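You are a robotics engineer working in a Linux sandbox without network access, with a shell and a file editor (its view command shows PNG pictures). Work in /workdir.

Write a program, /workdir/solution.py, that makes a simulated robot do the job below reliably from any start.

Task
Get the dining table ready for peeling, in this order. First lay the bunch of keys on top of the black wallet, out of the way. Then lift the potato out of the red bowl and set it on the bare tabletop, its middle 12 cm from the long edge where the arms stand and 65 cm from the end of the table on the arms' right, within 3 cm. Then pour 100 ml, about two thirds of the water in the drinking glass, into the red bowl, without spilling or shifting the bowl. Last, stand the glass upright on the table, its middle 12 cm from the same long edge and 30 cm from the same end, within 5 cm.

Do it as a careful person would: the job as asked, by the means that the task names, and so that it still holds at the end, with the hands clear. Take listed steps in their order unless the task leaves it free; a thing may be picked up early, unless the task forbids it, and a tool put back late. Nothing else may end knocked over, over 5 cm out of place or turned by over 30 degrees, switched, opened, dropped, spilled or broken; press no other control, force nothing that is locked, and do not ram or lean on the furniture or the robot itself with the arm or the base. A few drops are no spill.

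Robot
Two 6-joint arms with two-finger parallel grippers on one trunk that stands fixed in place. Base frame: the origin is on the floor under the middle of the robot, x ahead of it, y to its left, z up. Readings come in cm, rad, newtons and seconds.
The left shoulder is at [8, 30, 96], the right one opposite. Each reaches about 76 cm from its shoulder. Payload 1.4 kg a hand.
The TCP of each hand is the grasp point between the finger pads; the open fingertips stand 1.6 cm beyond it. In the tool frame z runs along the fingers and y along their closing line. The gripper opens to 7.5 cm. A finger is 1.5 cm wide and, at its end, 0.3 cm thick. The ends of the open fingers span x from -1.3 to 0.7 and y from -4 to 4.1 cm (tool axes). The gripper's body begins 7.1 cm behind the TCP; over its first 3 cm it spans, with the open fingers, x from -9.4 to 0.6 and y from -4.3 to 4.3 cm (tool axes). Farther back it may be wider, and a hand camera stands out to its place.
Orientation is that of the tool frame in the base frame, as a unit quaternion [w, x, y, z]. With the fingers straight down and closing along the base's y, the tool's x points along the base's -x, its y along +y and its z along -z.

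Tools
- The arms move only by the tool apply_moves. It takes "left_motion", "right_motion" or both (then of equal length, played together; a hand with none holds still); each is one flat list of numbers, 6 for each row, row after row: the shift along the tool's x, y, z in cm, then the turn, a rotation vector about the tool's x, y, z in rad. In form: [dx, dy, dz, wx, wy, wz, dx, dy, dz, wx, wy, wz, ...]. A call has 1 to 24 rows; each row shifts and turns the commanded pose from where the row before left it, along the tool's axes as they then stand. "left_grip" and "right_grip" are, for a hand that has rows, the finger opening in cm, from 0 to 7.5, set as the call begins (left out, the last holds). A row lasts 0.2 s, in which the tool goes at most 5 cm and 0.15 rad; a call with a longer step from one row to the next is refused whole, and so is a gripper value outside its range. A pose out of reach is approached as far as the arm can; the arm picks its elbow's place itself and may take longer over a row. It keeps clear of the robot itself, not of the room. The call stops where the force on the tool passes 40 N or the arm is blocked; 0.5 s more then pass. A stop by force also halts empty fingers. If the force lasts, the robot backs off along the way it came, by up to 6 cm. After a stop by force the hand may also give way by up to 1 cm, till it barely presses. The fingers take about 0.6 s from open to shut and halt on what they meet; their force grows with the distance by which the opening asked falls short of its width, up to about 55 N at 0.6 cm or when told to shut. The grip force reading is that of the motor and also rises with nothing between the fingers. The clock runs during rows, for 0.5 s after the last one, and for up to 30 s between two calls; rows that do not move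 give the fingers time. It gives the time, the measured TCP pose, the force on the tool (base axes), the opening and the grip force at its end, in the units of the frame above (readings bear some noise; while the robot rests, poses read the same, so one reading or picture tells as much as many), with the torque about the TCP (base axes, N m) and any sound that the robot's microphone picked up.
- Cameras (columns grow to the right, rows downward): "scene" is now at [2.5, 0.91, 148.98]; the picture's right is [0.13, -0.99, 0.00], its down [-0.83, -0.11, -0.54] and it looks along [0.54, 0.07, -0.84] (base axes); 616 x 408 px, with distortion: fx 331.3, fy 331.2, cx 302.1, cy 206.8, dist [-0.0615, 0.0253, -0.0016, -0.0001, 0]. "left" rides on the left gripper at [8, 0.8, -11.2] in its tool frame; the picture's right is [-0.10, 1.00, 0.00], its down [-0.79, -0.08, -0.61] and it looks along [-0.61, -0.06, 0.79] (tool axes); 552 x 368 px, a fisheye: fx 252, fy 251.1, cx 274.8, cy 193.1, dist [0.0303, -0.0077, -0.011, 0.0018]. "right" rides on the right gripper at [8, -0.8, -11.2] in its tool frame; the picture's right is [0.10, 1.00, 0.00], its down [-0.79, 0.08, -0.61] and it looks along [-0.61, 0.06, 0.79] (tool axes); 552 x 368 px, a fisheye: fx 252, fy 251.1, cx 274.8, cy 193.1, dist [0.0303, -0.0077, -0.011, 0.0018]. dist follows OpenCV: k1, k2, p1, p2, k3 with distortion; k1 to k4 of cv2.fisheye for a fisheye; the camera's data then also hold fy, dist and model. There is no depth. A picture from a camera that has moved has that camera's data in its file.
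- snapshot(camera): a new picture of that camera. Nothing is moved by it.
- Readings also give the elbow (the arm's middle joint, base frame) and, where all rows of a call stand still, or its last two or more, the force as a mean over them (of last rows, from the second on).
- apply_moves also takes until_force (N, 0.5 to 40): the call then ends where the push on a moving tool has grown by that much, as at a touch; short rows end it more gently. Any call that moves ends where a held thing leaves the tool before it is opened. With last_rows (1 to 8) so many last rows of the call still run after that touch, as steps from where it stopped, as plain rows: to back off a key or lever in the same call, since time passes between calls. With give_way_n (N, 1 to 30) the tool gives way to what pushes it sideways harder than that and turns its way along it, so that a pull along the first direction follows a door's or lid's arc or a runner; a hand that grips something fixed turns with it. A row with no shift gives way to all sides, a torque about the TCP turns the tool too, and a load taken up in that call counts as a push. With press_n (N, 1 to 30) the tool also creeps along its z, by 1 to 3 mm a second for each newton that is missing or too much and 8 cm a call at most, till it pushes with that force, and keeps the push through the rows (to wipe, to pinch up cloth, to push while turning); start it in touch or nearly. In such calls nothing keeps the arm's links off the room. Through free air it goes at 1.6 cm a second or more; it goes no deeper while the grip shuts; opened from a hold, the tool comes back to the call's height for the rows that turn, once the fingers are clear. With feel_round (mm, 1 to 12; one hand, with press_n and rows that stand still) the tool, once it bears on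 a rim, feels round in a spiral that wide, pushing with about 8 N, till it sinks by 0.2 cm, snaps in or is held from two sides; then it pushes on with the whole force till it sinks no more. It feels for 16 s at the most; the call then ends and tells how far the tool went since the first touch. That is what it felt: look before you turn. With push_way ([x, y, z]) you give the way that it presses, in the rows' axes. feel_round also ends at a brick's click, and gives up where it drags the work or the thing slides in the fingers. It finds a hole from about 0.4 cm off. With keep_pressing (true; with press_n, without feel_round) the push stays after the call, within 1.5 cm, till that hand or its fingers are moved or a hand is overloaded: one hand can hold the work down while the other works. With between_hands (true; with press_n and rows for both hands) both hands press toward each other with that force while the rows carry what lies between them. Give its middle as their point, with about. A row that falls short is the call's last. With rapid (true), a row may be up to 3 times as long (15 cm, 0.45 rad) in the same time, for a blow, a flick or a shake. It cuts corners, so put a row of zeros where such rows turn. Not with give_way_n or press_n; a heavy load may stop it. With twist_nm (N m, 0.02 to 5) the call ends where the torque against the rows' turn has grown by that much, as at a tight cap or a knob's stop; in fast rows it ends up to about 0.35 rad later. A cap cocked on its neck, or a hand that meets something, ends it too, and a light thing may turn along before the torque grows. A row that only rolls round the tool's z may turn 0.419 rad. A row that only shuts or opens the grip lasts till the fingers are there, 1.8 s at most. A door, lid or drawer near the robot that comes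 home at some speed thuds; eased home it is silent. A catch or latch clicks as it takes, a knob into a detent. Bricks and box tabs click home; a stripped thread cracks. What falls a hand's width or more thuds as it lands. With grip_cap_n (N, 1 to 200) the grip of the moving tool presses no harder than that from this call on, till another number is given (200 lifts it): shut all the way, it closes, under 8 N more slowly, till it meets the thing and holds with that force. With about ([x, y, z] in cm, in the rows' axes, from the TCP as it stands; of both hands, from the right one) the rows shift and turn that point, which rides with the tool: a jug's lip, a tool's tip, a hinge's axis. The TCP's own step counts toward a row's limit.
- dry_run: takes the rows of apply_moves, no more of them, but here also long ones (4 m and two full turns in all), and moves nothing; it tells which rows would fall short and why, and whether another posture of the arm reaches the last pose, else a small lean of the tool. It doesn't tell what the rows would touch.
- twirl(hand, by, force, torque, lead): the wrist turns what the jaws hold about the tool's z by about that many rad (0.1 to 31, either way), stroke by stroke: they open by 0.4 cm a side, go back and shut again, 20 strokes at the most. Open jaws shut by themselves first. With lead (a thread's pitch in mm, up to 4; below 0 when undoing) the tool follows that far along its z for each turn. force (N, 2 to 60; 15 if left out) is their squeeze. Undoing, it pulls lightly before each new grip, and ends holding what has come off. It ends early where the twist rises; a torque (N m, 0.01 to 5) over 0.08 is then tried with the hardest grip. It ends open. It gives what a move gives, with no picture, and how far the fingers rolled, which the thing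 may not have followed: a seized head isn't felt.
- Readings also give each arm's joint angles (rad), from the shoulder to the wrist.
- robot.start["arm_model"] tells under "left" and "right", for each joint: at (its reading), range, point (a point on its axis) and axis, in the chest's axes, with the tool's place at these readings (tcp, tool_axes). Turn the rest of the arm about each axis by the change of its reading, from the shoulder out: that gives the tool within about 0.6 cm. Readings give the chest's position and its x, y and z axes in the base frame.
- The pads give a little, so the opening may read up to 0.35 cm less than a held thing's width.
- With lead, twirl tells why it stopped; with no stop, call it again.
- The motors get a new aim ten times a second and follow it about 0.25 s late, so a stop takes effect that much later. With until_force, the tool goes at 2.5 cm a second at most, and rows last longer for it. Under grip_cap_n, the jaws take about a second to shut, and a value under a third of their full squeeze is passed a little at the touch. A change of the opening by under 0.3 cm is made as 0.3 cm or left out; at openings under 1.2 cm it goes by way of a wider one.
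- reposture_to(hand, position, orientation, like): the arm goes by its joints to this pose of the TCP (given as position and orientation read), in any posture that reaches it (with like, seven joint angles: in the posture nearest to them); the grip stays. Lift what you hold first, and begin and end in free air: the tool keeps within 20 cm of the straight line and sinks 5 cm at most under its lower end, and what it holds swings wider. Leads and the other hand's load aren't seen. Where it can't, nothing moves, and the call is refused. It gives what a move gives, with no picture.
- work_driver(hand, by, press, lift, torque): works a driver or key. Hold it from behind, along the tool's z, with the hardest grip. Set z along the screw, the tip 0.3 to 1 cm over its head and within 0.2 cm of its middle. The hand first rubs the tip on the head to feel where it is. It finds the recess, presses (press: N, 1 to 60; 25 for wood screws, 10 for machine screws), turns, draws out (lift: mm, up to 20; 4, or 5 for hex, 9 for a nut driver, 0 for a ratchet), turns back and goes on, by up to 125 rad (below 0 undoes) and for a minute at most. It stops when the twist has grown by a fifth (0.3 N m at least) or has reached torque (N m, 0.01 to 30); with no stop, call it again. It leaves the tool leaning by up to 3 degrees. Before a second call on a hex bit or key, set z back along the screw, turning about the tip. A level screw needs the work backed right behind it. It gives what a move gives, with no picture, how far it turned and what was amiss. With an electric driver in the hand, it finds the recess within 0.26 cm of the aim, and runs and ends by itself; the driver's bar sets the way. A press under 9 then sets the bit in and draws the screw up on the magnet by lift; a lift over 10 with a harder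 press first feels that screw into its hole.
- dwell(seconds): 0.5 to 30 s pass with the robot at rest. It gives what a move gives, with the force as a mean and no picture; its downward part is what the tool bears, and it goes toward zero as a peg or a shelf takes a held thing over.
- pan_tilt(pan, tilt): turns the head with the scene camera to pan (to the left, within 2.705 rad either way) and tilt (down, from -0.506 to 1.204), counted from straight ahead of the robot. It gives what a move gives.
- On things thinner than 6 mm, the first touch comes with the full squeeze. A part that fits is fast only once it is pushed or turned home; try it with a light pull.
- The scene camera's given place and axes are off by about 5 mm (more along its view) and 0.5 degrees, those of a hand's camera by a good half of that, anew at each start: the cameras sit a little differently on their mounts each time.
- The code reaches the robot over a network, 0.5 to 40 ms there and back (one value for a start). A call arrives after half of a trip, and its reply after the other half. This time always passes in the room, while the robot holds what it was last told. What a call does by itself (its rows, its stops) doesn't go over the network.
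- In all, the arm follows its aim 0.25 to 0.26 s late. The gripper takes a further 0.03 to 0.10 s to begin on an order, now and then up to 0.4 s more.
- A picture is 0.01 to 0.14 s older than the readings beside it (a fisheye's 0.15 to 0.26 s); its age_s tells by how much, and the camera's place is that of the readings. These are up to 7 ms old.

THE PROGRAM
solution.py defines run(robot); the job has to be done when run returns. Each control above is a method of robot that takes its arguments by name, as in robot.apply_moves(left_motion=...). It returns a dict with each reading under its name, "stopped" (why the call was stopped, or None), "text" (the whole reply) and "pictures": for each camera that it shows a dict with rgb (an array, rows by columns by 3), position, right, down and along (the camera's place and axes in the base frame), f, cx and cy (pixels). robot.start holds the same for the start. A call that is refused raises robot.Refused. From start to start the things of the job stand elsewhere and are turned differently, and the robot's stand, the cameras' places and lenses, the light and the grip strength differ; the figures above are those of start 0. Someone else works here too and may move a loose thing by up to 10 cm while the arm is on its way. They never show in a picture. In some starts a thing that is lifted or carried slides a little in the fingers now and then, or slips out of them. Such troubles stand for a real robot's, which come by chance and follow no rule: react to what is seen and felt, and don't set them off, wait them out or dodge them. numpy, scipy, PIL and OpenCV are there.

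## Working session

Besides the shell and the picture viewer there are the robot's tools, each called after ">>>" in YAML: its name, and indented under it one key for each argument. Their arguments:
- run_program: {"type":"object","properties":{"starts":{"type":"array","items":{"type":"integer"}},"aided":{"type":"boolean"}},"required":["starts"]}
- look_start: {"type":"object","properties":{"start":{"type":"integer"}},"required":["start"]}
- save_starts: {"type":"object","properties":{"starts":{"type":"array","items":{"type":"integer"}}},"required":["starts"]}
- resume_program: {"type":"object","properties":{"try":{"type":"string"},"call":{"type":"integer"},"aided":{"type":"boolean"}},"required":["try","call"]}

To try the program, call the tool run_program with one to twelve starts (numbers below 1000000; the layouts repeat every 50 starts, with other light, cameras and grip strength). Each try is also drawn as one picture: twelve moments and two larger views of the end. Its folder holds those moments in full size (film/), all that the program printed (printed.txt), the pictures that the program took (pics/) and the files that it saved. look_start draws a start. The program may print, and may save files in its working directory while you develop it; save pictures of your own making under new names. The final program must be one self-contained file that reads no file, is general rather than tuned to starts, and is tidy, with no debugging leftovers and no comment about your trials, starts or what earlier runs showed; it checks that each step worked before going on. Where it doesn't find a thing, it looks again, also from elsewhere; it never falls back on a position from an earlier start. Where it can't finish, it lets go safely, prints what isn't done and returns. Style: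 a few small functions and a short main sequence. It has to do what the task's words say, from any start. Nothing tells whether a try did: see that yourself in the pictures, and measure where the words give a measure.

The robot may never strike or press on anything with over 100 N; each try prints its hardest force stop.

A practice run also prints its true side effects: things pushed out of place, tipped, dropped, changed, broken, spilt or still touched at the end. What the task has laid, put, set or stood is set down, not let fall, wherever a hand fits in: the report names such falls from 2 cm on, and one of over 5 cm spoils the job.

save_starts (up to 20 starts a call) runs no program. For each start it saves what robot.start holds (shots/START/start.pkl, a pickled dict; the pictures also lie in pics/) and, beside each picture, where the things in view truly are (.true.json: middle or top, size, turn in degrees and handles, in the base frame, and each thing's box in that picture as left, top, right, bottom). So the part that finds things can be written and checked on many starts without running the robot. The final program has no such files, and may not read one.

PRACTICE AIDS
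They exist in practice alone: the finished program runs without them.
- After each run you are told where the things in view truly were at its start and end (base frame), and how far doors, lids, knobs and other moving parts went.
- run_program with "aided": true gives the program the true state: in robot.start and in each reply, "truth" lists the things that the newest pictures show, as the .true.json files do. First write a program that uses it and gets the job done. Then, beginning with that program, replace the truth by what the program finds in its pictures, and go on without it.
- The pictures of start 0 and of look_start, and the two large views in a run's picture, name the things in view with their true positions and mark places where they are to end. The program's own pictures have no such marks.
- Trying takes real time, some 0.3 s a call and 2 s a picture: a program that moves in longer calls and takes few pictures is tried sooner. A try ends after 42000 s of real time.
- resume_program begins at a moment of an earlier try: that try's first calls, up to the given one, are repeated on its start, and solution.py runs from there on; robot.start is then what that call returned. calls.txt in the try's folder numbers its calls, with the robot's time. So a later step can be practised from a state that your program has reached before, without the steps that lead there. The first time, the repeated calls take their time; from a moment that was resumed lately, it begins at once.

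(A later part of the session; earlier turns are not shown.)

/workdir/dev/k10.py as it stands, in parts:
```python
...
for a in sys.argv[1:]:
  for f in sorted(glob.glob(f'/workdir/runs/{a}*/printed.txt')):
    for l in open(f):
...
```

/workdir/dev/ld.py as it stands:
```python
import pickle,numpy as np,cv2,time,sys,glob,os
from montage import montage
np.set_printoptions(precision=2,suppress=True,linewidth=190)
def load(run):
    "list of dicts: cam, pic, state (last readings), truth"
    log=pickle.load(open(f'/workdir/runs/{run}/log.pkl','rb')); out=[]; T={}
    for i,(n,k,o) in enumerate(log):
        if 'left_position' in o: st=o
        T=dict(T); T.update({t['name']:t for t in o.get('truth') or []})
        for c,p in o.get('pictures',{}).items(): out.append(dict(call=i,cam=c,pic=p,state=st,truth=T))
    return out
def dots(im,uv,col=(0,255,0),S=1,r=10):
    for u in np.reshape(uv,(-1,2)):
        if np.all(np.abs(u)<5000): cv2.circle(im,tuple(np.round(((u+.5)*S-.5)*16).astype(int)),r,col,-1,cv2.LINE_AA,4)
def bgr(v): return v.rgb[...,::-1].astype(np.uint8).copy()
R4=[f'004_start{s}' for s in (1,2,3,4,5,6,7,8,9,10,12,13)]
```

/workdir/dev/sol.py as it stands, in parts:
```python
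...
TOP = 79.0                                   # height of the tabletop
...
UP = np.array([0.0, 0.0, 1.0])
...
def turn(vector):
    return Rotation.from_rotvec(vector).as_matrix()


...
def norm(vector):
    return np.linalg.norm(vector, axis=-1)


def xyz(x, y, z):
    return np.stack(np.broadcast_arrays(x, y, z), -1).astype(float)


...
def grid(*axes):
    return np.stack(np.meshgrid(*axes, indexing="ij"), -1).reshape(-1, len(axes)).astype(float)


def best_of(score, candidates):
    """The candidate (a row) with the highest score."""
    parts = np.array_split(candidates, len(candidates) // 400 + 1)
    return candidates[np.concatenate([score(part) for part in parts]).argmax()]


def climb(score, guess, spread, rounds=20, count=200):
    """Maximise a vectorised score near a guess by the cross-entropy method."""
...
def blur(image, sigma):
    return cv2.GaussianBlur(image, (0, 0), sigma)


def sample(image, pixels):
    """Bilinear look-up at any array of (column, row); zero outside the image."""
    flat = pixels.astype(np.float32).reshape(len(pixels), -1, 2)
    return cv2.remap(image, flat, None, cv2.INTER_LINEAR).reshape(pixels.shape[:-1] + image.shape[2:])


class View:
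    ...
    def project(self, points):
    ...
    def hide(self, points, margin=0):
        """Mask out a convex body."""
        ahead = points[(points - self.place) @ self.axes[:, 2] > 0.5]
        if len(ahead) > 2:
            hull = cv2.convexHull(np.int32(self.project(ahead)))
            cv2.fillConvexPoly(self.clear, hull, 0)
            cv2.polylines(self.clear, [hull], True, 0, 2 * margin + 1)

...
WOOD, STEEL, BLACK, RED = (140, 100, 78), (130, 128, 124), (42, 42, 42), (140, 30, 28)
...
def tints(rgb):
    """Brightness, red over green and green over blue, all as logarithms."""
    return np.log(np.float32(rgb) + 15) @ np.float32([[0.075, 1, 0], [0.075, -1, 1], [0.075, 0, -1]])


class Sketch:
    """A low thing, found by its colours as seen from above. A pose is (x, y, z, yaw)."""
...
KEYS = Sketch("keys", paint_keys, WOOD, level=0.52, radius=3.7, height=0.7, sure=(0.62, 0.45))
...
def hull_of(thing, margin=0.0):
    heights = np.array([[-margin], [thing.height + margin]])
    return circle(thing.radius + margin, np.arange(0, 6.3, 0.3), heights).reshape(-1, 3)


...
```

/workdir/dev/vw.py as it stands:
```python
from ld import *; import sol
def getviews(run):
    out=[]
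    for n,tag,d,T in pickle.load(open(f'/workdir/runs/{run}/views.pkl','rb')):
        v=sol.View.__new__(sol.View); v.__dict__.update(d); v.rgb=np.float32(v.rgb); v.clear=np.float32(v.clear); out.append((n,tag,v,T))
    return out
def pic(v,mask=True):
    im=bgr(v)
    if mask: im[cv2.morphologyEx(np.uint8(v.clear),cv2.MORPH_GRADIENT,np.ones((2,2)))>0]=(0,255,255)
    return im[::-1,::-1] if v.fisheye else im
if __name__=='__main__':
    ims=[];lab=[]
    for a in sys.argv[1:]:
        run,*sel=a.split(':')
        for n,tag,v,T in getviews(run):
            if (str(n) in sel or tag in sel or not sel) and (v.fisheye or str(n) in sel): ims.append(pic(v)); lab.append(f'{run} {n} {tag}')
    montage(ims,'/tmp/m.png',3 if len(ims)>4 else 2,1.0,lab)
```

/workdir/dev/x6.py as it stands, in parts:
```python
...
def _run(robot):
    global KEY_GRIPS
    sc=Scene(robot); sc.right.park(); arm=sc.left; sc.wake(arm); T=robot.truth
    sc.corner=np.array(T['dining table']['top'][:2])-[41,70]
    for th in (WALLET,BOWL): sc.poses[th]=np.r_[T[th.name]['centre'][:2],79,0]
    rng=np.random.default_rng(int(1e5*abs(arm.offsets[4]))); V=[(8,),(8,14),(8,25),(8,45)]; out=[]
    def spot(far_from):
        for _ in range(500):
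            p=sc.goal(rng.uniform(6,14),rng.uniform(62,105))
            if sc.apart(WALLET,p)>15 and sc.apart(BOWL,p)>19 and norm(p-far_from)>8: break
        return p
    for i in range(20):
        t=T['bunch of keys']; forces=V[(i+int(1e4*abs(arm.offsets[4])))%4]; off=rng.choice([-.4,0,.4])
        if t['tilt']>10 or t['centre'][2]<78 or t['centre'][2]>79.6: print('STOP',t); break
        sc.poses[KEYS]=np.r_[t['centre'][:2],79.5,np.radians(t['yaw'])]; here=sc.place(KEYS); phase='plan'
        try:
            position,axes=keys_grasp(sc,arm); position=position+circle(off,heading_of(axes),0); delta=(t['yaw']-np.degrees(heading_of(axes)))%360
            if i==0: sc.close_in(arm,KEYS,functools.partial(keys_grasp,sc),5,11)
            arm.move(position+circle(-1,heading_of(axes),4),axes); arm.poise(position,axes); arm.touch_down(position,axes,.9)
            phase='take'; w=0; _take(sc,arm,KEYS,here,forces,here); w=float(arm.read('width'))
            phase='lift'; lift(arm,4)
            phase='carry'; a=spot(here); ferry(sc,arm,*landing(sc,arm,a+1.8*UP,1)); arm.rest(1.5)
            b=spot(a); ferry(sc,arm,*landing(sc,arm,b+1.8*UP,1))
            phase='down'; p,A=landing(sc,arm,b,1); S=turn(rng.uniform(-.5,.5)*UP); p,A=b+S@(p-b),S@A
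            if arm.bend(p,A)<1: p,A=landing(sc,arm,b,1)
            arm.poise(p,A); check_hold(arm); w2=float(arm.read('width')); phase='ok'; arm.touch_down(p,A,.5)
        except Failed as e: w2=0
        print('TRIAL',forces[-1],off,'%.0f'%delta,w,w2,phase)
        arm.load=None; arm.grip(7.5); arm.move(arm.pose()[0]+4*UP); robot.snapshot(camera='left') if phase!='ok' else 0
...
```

```bash
cd /workdir/dev; cp p2_things.py p2_things.bak; cp p4_job.py p4_job.bak; cp p1_see.py p1_see.bak
cat > k11.py <<'E'
from vw import *
import glob,copy
from sol import *
from multiprocessing import Pool
np.set_printoptions(precision=2,suppress=True,linewidth=170)
D=[]
for a in ('039','040','041'):
  for d in sorted(glob.glob(f'/workdir/runs/{a}*')):
    seen=[]
    for n,t,v,T in getviews(d.split('/')[-1]):
        if (t=='keys' and v.fisheye) or (t=='bowl' and not v.fisheye):
            k=T['bunch of keys']; key=(v.fisheye,*k['centre'][:2],*np.round(v.place/3),*np.round(v.axes[:,2]*4))
            px=v.project(np.array(k['centre'])[None])[0]
            if key in seen or k['tilt']>90 or sample(v.clear,px[None,None])[0,0]<.5 or v.fisheye and norm(v.place-k['centre'])>36: continue
            seen.append(key); D.append((d.split('/')[-1],n,v,T))
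def outside(wallet,points):
    beyond=abs((points-wallet[:3])@turn(wallet[3]*UP))[...,:2]-[5.3,4.4]
    return norm(np.maximum(beyond,0))+np.minimum(beyond.max(-1),0)
W2=Sketch("keys", paint_keys, BLACK, level=2.3, radius=3.7, height=0.7, sure=(0.38, 0.42))
class Keys:
    def __init__(s,lean=1,eps=.002,edge=0,zp=.3): s.lean,s.eps,s.edge,s.zp=lean,eps,edge,zp; s.step=.4
    def likeness(s,view,image,poses,wallet):
        points = poses[:, None, :3] + KEYS.points @ turn(-poses[:, 3:] * UP)
        out=outside(wallet,points); mid=outside(wallet,poses[:,None,:3])
        far=np.maximum(mid+3.3,1)
        points[...,2]+=1.8*np.where(mid<s.edge,1,np.where(mid<3.3,1-out/far if s.lean else 1-mid/far,0))
        seen = sample(image, view.project(points))
        weight, dark, seen = seen[..., 3:4], seen[...,4:], seen[..., :3]
        total = weight.sum(1, keepdims=True) + 1e-6
        mean=lambda t:(t*weight).sum(1,keepdims=True)/total
        a,b,m=[t-mean(t) for t in (seen,KEYS.tints+dark*(W2.tints-KEYS.tints),dark)]
        a,b=[t-m*mean(t*m)/(mean(m*m)+1e-3) for t in (a,b)]
        ab,aa,bb=[mean(t).sum((1,2)) for t in (a*b,a*a,b*b)]
        return ab / np.sqrt((aa + s.eps) * (bb + s.eps)) * np.minimum(1, 1.3 * weight.mean((1, 2)))
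    def find(s,view,low,high,wallet):
        per_cm = view.focal[0] / norm(xyz(*(low + high) / 2, TOP) - view.place)
        u=copy.copy(view); u.clear=np.ones_like(view.clear); u.hide(wallet[:3]+grid([-5.3,5.3],[-4.4,4.4],[0,1.8])@turn(-wallet[3]*UP))
        coarse, fine = [np.dstack([tints(blur(view.rgb, sg)), view.clear,blur(1-u.clear,sg+.5)]) for sg in (max(0.5, k * s.step * per_cm) for k in (0.6, 0.3))]
        xs, ys = [np.arange(a, b, 2 * s.step) for a, b in zip(low, high)]
        pose = best_of(lambda p: s.likeness(view, coarse, p,wallet), grid(xs, ys, [KEYS.level], KEYS.yaws))
        return climb(lambda p: s.likeness(view, fine, p,wallet) - s.zp * (p[:, 2] - KEYS.level) ** 2,pose, [s.step, s.step, 0.3, 0.15])
def one(i,K=None):
    run,n,v,T=D[i]; K=K or KK; k=T['bunch of keys']; c=np.array(k['centre'][:2]); w=np.array(T['wallet']['centre'][:2])
    wp,wq=WALLET.find(v,w-3,w+3)
    if wq<.4: wp=np.r_[w,79,np.radians(T['wallet']['yaw'])]
    kind='flat' if k['centre'][2]<79.5 else 'on' if k['tilt']<6 and k['centre'][2]>80.9 else 'lean'
    if k['centre'][2]>81.6: return None
    p,q=K.find(v,c-10,c+10,wp); u=copy.deepcopy(v); u.hide(np.array(k['centre'])-.35*UP+hull_of(KEYS,0),0); f=K.find(u,w-12,w+12,wp)[1]
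    return v.fisheye,kind,run,n,norm(p[:2]-c),abs((np.degrees(p[3])-k['yaw']+180)%360-180),q,f,wq
if __name__=='__main__':
    KK=Keys(*map(float,sys.argv[1:]))
    with Pool(4) as P: R=[r for r in P.map(one,range(len(D))) if r]
    for fe in (0,1):
        for kind in ('flat','on','lean'):
            S=[r for r in R if r[0]==fe and r[1]==kind]
            if not S: continue
            E=np.array([r[4:] for r in S]); print('hand' if fe else 'head',kind,len(S),'wrong',int(((E[:,0]>2)|(E[:,1]>25)).sum()),'q min/med',E[:,2].min().round(2),np.median(E[:,2]).round(2),'false max',E[:,3].max().round(2),'err med',np.median(E[:,:2],0))
            if kind=='lean' or fe and kind=='on': print('    ',*['%s/%d %.1f %.0f q%.2f;'%(r[2][-3:],*r[3:7]) for r in S])
E
nproc; time OMP_NUM_THREADS=1 python k11.py
```

```text
2multiprocessing.pool.RemoteTraceback: 
"""
Traceback (most recent call last):
  File "/workdir/dev/k11.py", line 48, in one
    p,q=K.find(v,c-10,c+10,wp); u=copy.deepcopy(v); u.hide(np.array(k['centre'])-.35*UP+hull_of(KEYS,0),0); f=K.find(u,w-12,w+12,wp)[1]
        ~~~~~~^^^^^^^^^^^^^^^^
  File "/workdir/dev/k11.py", line 40, in find
    pose = best_of(lambda p: s.likeness(view, coarse, p,wallet), grid(xs, ys, [KEYS.level], KEYS.yaws))
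  File "/workdir/dev/sol.py", line 57, in best_of
    return candidates[np.concatenate([score(part) for part in parts]).argmax()]
                                      ~~~~~^^^^^^
  File "/workdir/dev/k11.py", line 40, in <lambda>
    pose = best_of(lambda p: s.likeness(view, coarse, p,wallet), grid(xs, ys, [KEYS.level], KEYS.yaws))
                             ~~~~~~~~~~^^^^^^^^^^^^^^^^^^^^^^^^
  File "/workdir/dev/k11.py", line 31, in likeness
    a,b,m=[t-mean(t) for t in (seen,KEYS.tints+dark*(W2.tints-KEYS.tints),dark)]
                                                     ~~~~~~~~^~~~~~~~~~~
ValueError: operands could not be broadcast together with shapes (349,3) (360,3) 
"""

The above exception was the direct cause of the following exception:

Traceback (most recent call last):
  File "/workdir/dev/k11.py", line 52, in <module>
    with Pool(4) as P: R=[r for r in P.map(one,range(len(D))) if r]
                                     ~~~~~^^^^^^^^^^^^^^^^^^^
ValueError: operands could not be broadcast together with shapes (349,3) (360,3) 

real	0m2.403s
user	0m1.544s
sys	0m1.227s
```

```bash
cd /workdir/dev; ls; cat mk.sh; wc -l p*.py; cat p1_see.py
```

```text
a1.py
a10.py
a11.py
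a12.py
a13.py
a14.py
a15.py
a16.py
a17.py
a2.py
a3.py
a4.py
a5.py
a6.py
a7.py
a8.py
a9.py
b1.py
b2.py
b3.py
b4.py
b5.py
b6.py
b6c.py
b7.py
b8.py
b9.py
cam0.py
dbg.py
e1.py
e2.py
e3.py
e4.py
e5.py
e6.py
el.py
g1.py
g2.py
g3.py
g4.py
g5.py
j.py
k1.py
k10.py
k11.py
k2.py
k3.py
k4.py
k5.py
k6.py
k7.py
k8.py
k9.py
kin.py
ld.py
lg.py
lib0.py
man.pkl
man.py
man2.py
mk.sh
montage.py
mv.py
o0
o1
obs.pkl
off.py
off2.py
old_p1.py
p1_see.bak
p1_see.py
p2_things.bak
p2_things.py
p3_arm.py
p4_job.bak
p4_job.py
pv.py
reg.pkl
replay.py
sol.py
stop.py
sw.py
t1.py
t2.py
t3.py
t4.py
t5.py
t6.py
t7.py
t8.py
vw.py
w1.py
w2.py
w3.py
x1.py
x2.py
x3.py
x4.py
x5.py
x6.py
#!/bin/sh
cd /workdir/dev; cat p1_see.py p2_things.py p3_arm.py p4_job.py > sol.py; cat sol.py "$@" > ../solution.py; python3 -m py_compile ../solution.py
  209 p1_see.py
  200 p2_things.py
  235 p3_arm.py
  541 p4_job.py
   10 pv.py
 1195 total
"""Keys onto the wallet, potato onto the table, 100 ml into the bowl, glass back down.

Lengths are in cm, in the base frame. The head camera finds the table and the things on it.
The room's straight lines in the hand cameras show how far each arm's joint readings are off,
and the hand cameras then guide the fingers over the last stretch.
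"""
import collections
import contextlib
import copy
import functools

import cv2
import numpy as np
from scipy.ndimage import distance_transform_edt
from scipy.optimize import brentq, least_squares
from scipy.spatial.transform import Rotation

TOP = 79.0                                   # height of the tabletop
TABLE_DEPTH, TABLE_LENGTH, TABLE_THICK = 82.0, 140.0, 3.4
UP = np.array([0.0, 0.0, 1.0])
GREY = (1, 1, 1)                             # mixes of log red, green and blue


class Failed(Exception):
    """A step cannot be finished."""


# ---------------------------------------------------------------- geometry and search

def turn(vector):
    return Rotation.from_rotvec(vector).as_matrix()


def turn_of(matrix):
    return Rotation.from_matrix(matrix).as_rotvec()


def norm(vector):
    return np.linalg.norm(vector, axis=-1)


def xyz(x, y, z):
    return np.stack(np.broadcast_arrays(x, y, z), -1).astype(float)


def circle(radius, angle, z):
    return xyz(radius * np.cos(angle), radius * np.sin(angle), z)


def grid(*axes):
    return np.stack(np.meshgrid(*axes, indexing="ij"), -1).reshape(-1, len(axes)).astype(float)


def best_of(score, candidates):
    """The candidate (a row) with the highest score."""
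    parts = np.array_split(candidates, len(candidates) // 400 + 1)
    return candidates[np.concatenate([score(part) for part in parts]).argmax()]


def climb(score, guess, spread, rounds=20, count=200):
    """Maximise a vectorised score near a guess by the cross-entropy method."""
    random = np.random.default_rng(0)
    mean, cov = np.array(guess, float), np.diag(np.square(spread))
    for _ in range(rounds):
        tries = random.multivariate_normal(mean, cov, count)
        steps = tries[np.argsort(-score(tries))[:count // 8]] - mean
        mean, cov = mean + steps.mean(0), 0.3 * cov + 0.7 * steps.T @ steps / len(steps)
    return mean, float(score(mean[None])[0])


# ---------------------------------------------------------------- pictures

def blur(image, sigma):
    return cv2.GaussianBlur(image, (0, 0), sigma)


def sample(image, pixels):
    """Bilinear look-up at any array of (column, row); zero outside the image."""
    flat = pixels.astype(np.float32).reshape(len(pixels), -1, 2)
    return cv2.remap(image, flat, None, cv2.INTER_LINEAR).reshape(pixels.shape[:-1] + image.shape[2:])


class View:
    """A picture, its camera, and a mask of the pixels that show the room."""

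    def __init__(self, picture):
        self.rgb = picture["rgb"].astype(np.float32)
        self.place = np.array(picture["position"], float)
        self.axes = turn(turn_of(np.transpose([picture[k] for k in ("right", "down", "along")])))
        self.focal = np.float32([picture["f"], picture.get("fy", picture["f"])])
        self.centre = np.float32([picture["cx"], picture["cy"]])
        self.dist = np.float32(picture.get("dist", np.zeros(5)))
        self.fisheye = picture.get("model") == "fisheye"
        self.unmask()

    def unmask(self):
        self.clear = np.zeros(self.rgb.shape[:2], np.float32)
        self.clear[3:-3, 3:-3] = 1
        if self.fisheye:
            rows, columns = np.indices(self.clear.shape)
            self.clear[np.hypot(columns - self.centre[0], rows - self.centre[1]) > 1.05 * self.focal[0]] = 0

    def project(self, points):
        x, y, z = np.moveaxis(np.float32(points - self.place) @ np.float32(self.axes), -1, 0)
        k = self.dist
        if self.fisheye:
            r = np.sqrt(x * x + y * y) + 1e-6
            angle = np.arctan2(r, z)
            a2 = np.minimum(angle * angle, 2)
            scale = angle * (1 + a2 * (k[0] + a2 * (k[1] + a2 * (k[2] + a2 * k[3])))) / r
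            u, v = x * scale, y * scale
        else:
            x, y = x / np.maximum(z, 1), y / np.maximum(z, 1)
            r2 = np.minimum(x * x + y * y, 3)
            scale = 1 + r2 * (k[0] + r2 * (k[1] + r2 * k[4]))
            u = x * scale + 2 * k[2] * x * y + k[3] * (r2 + 2 * x * x)
            v = y * scale + 2 * k[3] * x * y + k[2] * (r2 + 2 * y * y)
        return np.stack([u * self.focal[0] + self.centre[0], v * self.focal[1] + self.centre[1]], -1)

    def rays(self, pixels):
        lens = np.array([[self.focal[0], 0, self.centre[0]], [0, self.focal[1], self.centre[1]], [0, 0, 1]], float)
        undistort = cv2.fisheye.undistortPoints if self.fisheye else cv2.undistortPoints
        rays = xyz(*undistort(pixels[:, None].astype(float), lens, self.dist.astype(float))[:, 0].T, 1)
        return rays / norm(rays)[:, None] @ self.axes.T

    def hide(self, points, margin=0):
        """Mask out a convex body."""
        ahead = points[(points - self.place) @ self.axes[:, 2] > 0.5]
        if len(ahead) > 2:
            hull = cv2.convexHull(np.int32(self.project(ahead)))
            cv2.fillConvexPoly(self.clear, hull, 0)
            cv2.polylines(self.clear, [hull], True, 0, 2 * margin + 1)

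    def slopes(self, mix, sigma):
        """Gradient of a mix of the log colours, squashed so that faint and strong edges count alike."""
        slope = np.dstack(np.gradient(blur(np.log(self.rgb + 15) @ np.float32(mix), sigma))[::-1])
        size = norm(slope)
        return slope * (self.clear / (size + 3 * np.median(size[self.clear > 0]) + 1e-4))[..., None]

    def edge(self, slopes, line):
        """Gradient across (toward the left as one goes) and along each piece of a line in space."""
        pixels = self.project(line)
        way = np.diff(pixels, axis=-2)
        dx, dy = np.moveaxis(way, -1, 0) / (np.sqrt(way[..., 0] ** 2 + way[..., 1] ** 2) + 1e-6)
        gx, gy = np.moveaxis(sample(slopes, pixels[..., 1:, :] - way / 2), -1, 0)
        return gx * dy - gy * dx, gx * dx + gy * dy


def edge_points(view):
    """For each edge pixel its ray, the normal of the plane through it and the camera, and a weight."""
    slope = np.dstack(np.gradient(blur(np.sqrt(view.rgb.mean(2) + 20), 1.1))[::-1])
    size = norm(slope) + 1e-6
    way, pixels = slope / size[..., None], np.dstack(np.indices(size.shape)[::-1])
    before, after = sample(size, pixels - way), sample(size, pixels + way)
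    faint = np.percentile(size[view.clear > 0], 40)
    crest = (view.clear > 0) & (size > faint) & (size > before) & (size > after)
    way, before, after, size = way[crest], before[crest], after[crest], size[crest]
    pixels = pixels[crest] + way * ((before - after) / (before + after - 2 * size) / 2)[:, None]
    rays = view.rays(pixels)
    normals = np.cross(rays, view.rays(pixels + way[:, ::-1] * [1, -1]))
    return rays, normals / norm(normals)[:, None], np.minimum(size / faint / 5, 1)


def line_sharpness(rays, normals, weights, axis, angles, width):
    """How well the edges gather into lines along one axis, for small turns about the other two."""
    b, c = (axis + 1) % 3, (axis + 2) % 3
    off_axis = 1 - rays[:, axis] ** 2
    use = (abs(normals[:, axis]) < 0.27 * np.sqrt(off_axis)) & (off_axis > 0.1)
    rays, normals, weights, off_axis = rays[use], normals[use], weights[use], off_axis[use]
    rising = normals[:, c] * rays[:, b] > normals[:, b] * rays[:, c]
    drift = grid(angles, angles) @ (rays[:, [b, c]].T * rays[:, axis] / off_axis)
    count = int(16 / width)
    spot = (np.arctan2(rays[:, c], rays[:, b]) - drift + 4 + 8 * rising) / width
    low = spot.astype(int) + count * np.arange(len(spot))[:, None]
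    votes = sum(np.bincount((low + k).ravel(), (weights * share).ravel(), count * len(spot))
                for k, share in ((0, 1 - spot % 1), (1, spot % 1)))
    votes = np.float32(votes).reshape(len(spot), count)
    peaks = np.maximum(cv2.GaussianBlur(votes, (7, 1), 1) - cv2.blur(votes, (15, 1)), 0)
    return np.moveaxis(np.square(peaks).sum(1).reshape(1, len(angles), -1), [0, 1, 2], [axis, b, c])


def true_axes(view, reach):
    """The camera's axes, turned by up to about reach degrees till the room's lines run true."""
    rays, normals, weights = edge_points(view)
    into_room = np.eye(3)
    for step, count in ((1.25, reach // 1.25), (0.4, 4), (0.1, 4)):
        angles, width = np.radians(step * np.arange(-count, count + 1)), np.radians(max(0.14, step / 4))
        total = sum(line_sharpness(rays @ into_room.T, normals @ into_room.T, weights, axis, angles, width)
                    for axis in range(3))
        into_room = turn(angles[list(np.unravel_index(total.argmax(), total.shape))]) @ into_room
    return into_room @ view.axes


def find_table(views):
    """The near right corner of the tabletop, by its outline and the joint across its middle, and the fit."""
    deep, long = TABLE_DEPTH, TABLE_LENGTH
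    ends = [((0, 8, z), (0, long - 8, z)) for z in (0, -TABLE_THICK)] + [((deep, 2, 0), (deep, long - 2, 0))]
    ends += [((8, y, 0), (deep, y, 0)) for y in (0, long / 2 - 0.4, long / 2 + 0.4, long)]
    lines = np.array([np.linspace(a, b, 50) for a, b in ends])

    def score(corners, slopes):
        edges = [view.edge(slope, lines + corners[:, None, None]) for view, slope in zip(views, slopes)]
        fit = np.mean([(abs(across) - abs(along)).mean((1, 2)) for across, along in edges], 0)
        return fit - 0.015 * (corners[:, 2] - TOP) ** 2

    coarse, fine = [[view.slopes(GREY, sigma) for view in views] for sigma in (2.0, 1.0)]
    corner = best_of(lambda c: score(c, coarse), grid(np.arange(30, 75), np.arange(-100, -40), [TOP]))
    near = grid(np.arange(-3, 3.1, 0.3), np.arange(-1.5, 1.6, 0.3), np.arange(-2, 2.1, 0.4))
    return climb(lambda c: score(c, fine), best_of(lambda c: score(c, fine), corner + near), [0.2] * 3, 10)
```

```bash
cd /workdir/dev; cat p2_things.py
```

```text
# ---------------------------------------------------------------- the things

WOOD, STEEL, BLACK, RED = (140, 100, 78), (130, 128, 124), (42, 42, 42), (140, 30, 28)
BLUE, BRASS, PEEL = (65, 85, 150), (145, 115, 50), (150, 115, 62)


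def tints(rgb):
    """Brightness, red over green and green over blue, all as logarithms."""
    return np.log(np.float32(rgb) + 15) @ np.float32([[0.075, 1, 0], [0.075, -1, 1], [0.075, 0, -1]])


class Sketch:
    """A low thing, found by its colours as seen from above. A pose is (x, y, z, yaw)."""

    def __init__(self, name, paint, ground, level, radius, height, sure, step=0.4):
        self.name, self.level, self.radius, self.height = name, TOP + level, radius, height
        self.step, self.yaws, self.sure = step, np.radians(np.arange(0, 360, 22.5)), sure
        x, y = np.mgrid[-9:9:0.05, -9:9:0.05]
        image, z = np.full(x.shape + (3,), ground, np.float32), np.zeros(x.shape)
        for inside, colour, raised in paint(x, y):
            image[inside], z[inside] = colour, raised
        away, nearest = distance_transform_edt((image == ground).all(2), 0.05, return_indices=True)
        every = (slice(None, None, round(step / 0.05)),) * 2
        self.points = xyz(x, y, z[tuple(nearest)])[every][away[every] < 3 * step]
        self.tints = tints(blur(image, 0.5 * step / 0.05))[every][away[every] < 3 * step]

    def likeness(self, view, image, poses):
        """Correlation with the picture for each pose."""
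        points = poses[:, None, :3] + self.points @ turn(-poses[:, 3:] * UP)
        seen = sample(image, view.project(points))
        weight, seen = seen[..., 3:], seen[..., :3]
        total = weight.sum(1, keepdims=True) + 1e-6
        a, b = [t - (t * weight).sum(1, keepdims=True) / total for t in (seen, self.tints[None])]
        ab, aa, bb = [((t * weight).sum(1, keepdims=True) / total).sum((1, 2)) for t in (a * b, a * a, b * b)]
        return ab / np.sqrt((aa + 0.002) * (bb + 0.002)) * np.minimum(1, 1.3 * weight.mean((1, 2)))

    def find(self, view, low, high):
        """The best pose between two corners (x, y), and its likeness."""
        per_cm = view.focal[0] / norm(xyz(*(low + high) / 2, TOP) - view.place)
        coarse, fine = [np.dstack([tints(blur(view.rgb, max(0.5, k * self.step * per_cm))), view.clear])
                        for k in (0.6, 0.3)]
        xs, ys = [np.arange(a, b, 2 * self.step) for a, b in zip(low, high)]
        pose = best_of(lambda p: self.likeness(view, coarse, p), grid(xs, ys, [self.level], self.yaws))
        return climb(lambda p: self.likeness(view, fine, p) - 0.3 * (p[:, 2] - self.level) ** 2,
                     pose, [self.step, self.step, 0.3, 0.15])


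def paint_keys(x, y):
    """Three keys fanned out from a ring, one over the other; the middle one points along x."""
    ring = np.hypot(x + 2.3, y)
    layers = [(abs(ring - 1.15) < 0.12, STEEL, 0)]
    for angle, raised, head, blade in ((-0.56, -0.22, BLUE, STEEL), (0, 0, STEEL, BRASS), (0.56, 0.3, BLACK, STEEL)):
        along = (x + 2.3) * np.cos(angle) + y * np.sin(angle)
        aside = y * np.cos(angle) - (x + 2.3) * np.sin(angle)
        layers += [((abs(along - 4.2) < 1.45) & (abs(aside) < 0.42), blade, raised),
                   ((along - 1.85) ** 4 + aside ** 4 < 1.15 ** 4, head, raised)]
    return layers


class Solid:
    """A thing found by its cues: lines inside which a mix of the log colours is higher. A pose is (x, y, z, yaw)."""

    def __init__(self, name, cues, radius, height, rough, turns, sure):
        self.name, self.cues, self.radius, self.height = name, cues, radius, height
        self.rough, self.yaws, self.sure = rough, np.radians(np.arange(0, turns, 22.5)), sure

    def matcher(self, view, sigma):
        """A function that scores feet and axes of the thing against a view, blurred by so many pixels."""
        slopes = [view.slopes(mix, sigma) for mix, _ in self.cues]

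        def match(feet, axes):
            eye = np.einsum("nji,nj->ni", axes, view.place - feet)
            lines = {line: feet[:, None] + line(eye) @ axes.transpose(0, 2, 1) for _, line in self.cues}
            return np.mean([view.edge(slope, lines[line])[0].mean(1)
                            for slope, (_, line) in zip(slopes, self.cues)], 0)
        return match

    def standing(self, view, sigma):
        """A function that scores poses on the table."""
        match = self.matcher(view, sigma)
        return lambda poses: match(poses[:, :3], turn(poses[:, 3:4] * UP)) - 0.1 * (poses[:, 2] - TOP) ** 2

    def find(self, view, low, high):
        """The best pose (of the foot's middle) between two corners (x, y), and its score."""
        per_cm = view.focal[0] / norm(xyz(*(low + high) / 2, TOP) - view.place)
        step = 0.4 if len(self.yaws) == 1 and view.fisheye else 0.8
        xs, ys = [np.arange(a, b, step) for a, b in zip(low, high)]
        coarse = self.standing(view, max(1.5, 0.45 * step * per_cm))
        fine, fits = self.standing(view, max(1.0, self.rough * per_cm)), []
        for quarter_turn in np.split(self.yaws, range(4, len(self.yaws), 4)):
            pose = climb(coarse, best_of(coarse, grid(xs, ys, [TOP], quarter_turn)), [0.4, 0.4, 0.3, 0.15], 10)[0]
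            fits.append(climb(fine, pose, [0.15, 0.15, 0.15, 0.05], 12))
        return max(fits, key=lambda fit: fit[1])


def vessel(heights, radii):
    """The outline of a round vessel. Outlines run anticlockwise, for eyes given in the thing's own frame."""
    z = np.linspace(heights[0], heights[-1], 16)
    r = np.interp(z, heights, radii)

    def outline(eye):
        away, bearing = np.hypot(eye[:, :1], eye[:, 1:2]), np.arctan2(eye[:, 1:2], eye[:, :1])
        side = np.arccos(np.clip((r + np.gradient(r, z) * (eye[:, 2:] - z)) / away, -1, 1))
        sweep = np.linspace(0, 1, 16)[1:-1]
        rim = side[:, -1:] + sweep * (2 * np.pi * (eye[:, 2:] > z[-1]) - 2 * side[:, -1:])
        return np.concatenate([circle(r, bearing + side, z), circle(r[-1], bearing + rim, z[-1]),
                               circle(r, bearing - side, z)[:, ::-1]], 1)
    return outline


def box(length, width, height):
    """The outline of a box: the foot of its near sides, the top of its far sides, and the edges between them."""
    starts = xyz([1, -1, -1, 1], [1, 1, -1, -1], 0) * [length / 2, width / 2, 0]
    ends = np.roll(starts, -1, 0)
    middles = (starts + ends) / 2

    def outline(eye):
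        raised = (eye @ middles.T < np.square(middles).sum(1))[..., None] * height * UP
        sides = np.linspace(starts + raised, ends + raised, 8, endpoint=False, axis=2)
        posts = np.linspace(ends + raised, ends + np.roll(raised, -1, 1), 3, endpoint=False, axis=2)
        return np.concatenate([sides, posts], 2).reshape(len(eye), -1, 3)
    return outline


def egg(length, width, height):
    half, angles = np.array([length, width, height]) / 2, np.linspace(0, 2 * np.pi, 33)[:, None]

    def outline(eye):
        eye = (eye / half - UP)[:, None]
        away, aside = norm(eye)[..., None], np.cross(UP, eye)
        aside /= norm(aside)[..., None]
        ring = np.cos(angles) * aside + np.sin(angles) * np.cross(eye / away, aside)
        return (eye / away ** 2 + np.sqrt(np.maximum(1 - away ** -2, 0)) * ring + UP) * half
    return outline


def bore(height):
    """The glass's inner radius."""
    return 2.51 + 0.0514 * height


def water_floor(eye):
    """The near edge of the water's underside."""
    return circle(bore(GLASS_FLOOR), np.arctan2(eye[:, 1:2], eye[:, :1]) + np.linspace(-1.2, 1.2, 16), GLASS_FLOOR)


GLASS_FLOOR, GLASS_WALL = 0.85, vessel((0.3, 11), (2.82, 3.37))
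WATER = (-1, 0.5, 0.5)                       # the colour mix that water raises

KEYS = Sketch("keys", paint_keys, WOOD, level=0.52, radius=3.7, height=0.7, sure=(0.62, 0.45))
KEYS_ON_WALLET = Sketch("keys", paint_keys, BLACK, level=2.3, radius=3.7, height=0.7, sure=(0.38, 0.42))
WALLET = Solid("wallet", [((-1.5, 0, 1), box(10.6, 8.8, 1.8))],
               radius=6.5, height=1.8, rough=0.18, turns=180, sure=(0.63, 0.43))
POTATO = Solid("potato", [((-0.2, 1.4, -1), egg(8.2, 5.5, 4.4))],
               radius=4.2, height=4.4, rough=0.15, turns=180, sure=(0.55, 0.5))
BOWL = Solid("bowl", [((1, -0.6, -0.4), vessel((1.5, 3, 4.5, 5.9), (5.5, 6.35, 7.05, 7.48)))],
             radius=7.5, height=5.9, rough=0.07, turns=1, sure=(0.65, 0.68))
GLASS = Solid("glass", [((-1, 0, 0), GLASS_WALL), ((-1.3, 2, -1), GLASS_WALL), ((-1.3, 0.5, 0.5), water_floor)],
              radius=3.4, height=11, rough=0.08, turns=1, sure=(0.5, 0.42))


# ---------------------------------------------------------------- the water

def water_level(view, pose):
    """The height of the water's surface over the standing glass's foot, and how clearly it shows."""
    glass, slopes = GLASS.standing(view, 1.0), view.slopes(WATER, 1.0)

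    def surface(fits):
        ring = circle(bore(fits[:, 4:]), np.linspace(0, 2 * np.pi, 40), fits[:, 4:])
        return view.edge(slopes, fits[:, None, :3] + ring)[0].mean(1)

    fit = best_of(surface, grid(*pose[:, None], np.arange(1.8, 10, 0.05)))
    fit = climb(lambda fits: 3 * glass(fits) + surface(fits), fit, [0.2, 0.2, 0.2, 0.01, 0.15])[0]
    return fit[4], surface(fit[None])[0]


def held_glass(view, foot, axes):
    """How far the glass has slid in the fingers from a pose, along its own axes, and how well that fits."""
    def scorer(sigma):
        match = GLASS.matcher(view, sigma)
        return lambda slides: (match(foot + slides @ axes.T, np.tile(axes, (len(slides), 1, 1)))
                               - np.square(slides / [6, 2, 30]).sum(1))

    slide = best_of(scorer(3.5), grid(np.arange(-2, 2.1, 0.5), [0], np.arange(-5, 2, 0.25)))
    return climb(scorer(1.8), slide, [0.4, 0.15, 0.25])


def water_held(level, tilt=0.0):
    """The ml in the glass under a surface that meets its low side at that level."""
    edges = np.linspace(GLASS_FLOOR, level, 201)
    heights = (edges[1:] + edges[:-1]) / 2
    dry = np.clip((bore(level) - (level - heights) / np.tan(tilt + 1e-6)) / bore(heights), -1, 1)
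    return np.diff(edges) @ (bore(heights) ** 2 * (np.arccos(dry) - dry * np.sqrt(1 - dry * dry)))


def tilt_to_keep(water):
    """The tilt at which so many ml stay in the glass."""
    return brentq(lambda tilt: water_held(GLASS.height, tilt) - max(water, 1), 0, np.pi / 2)
```

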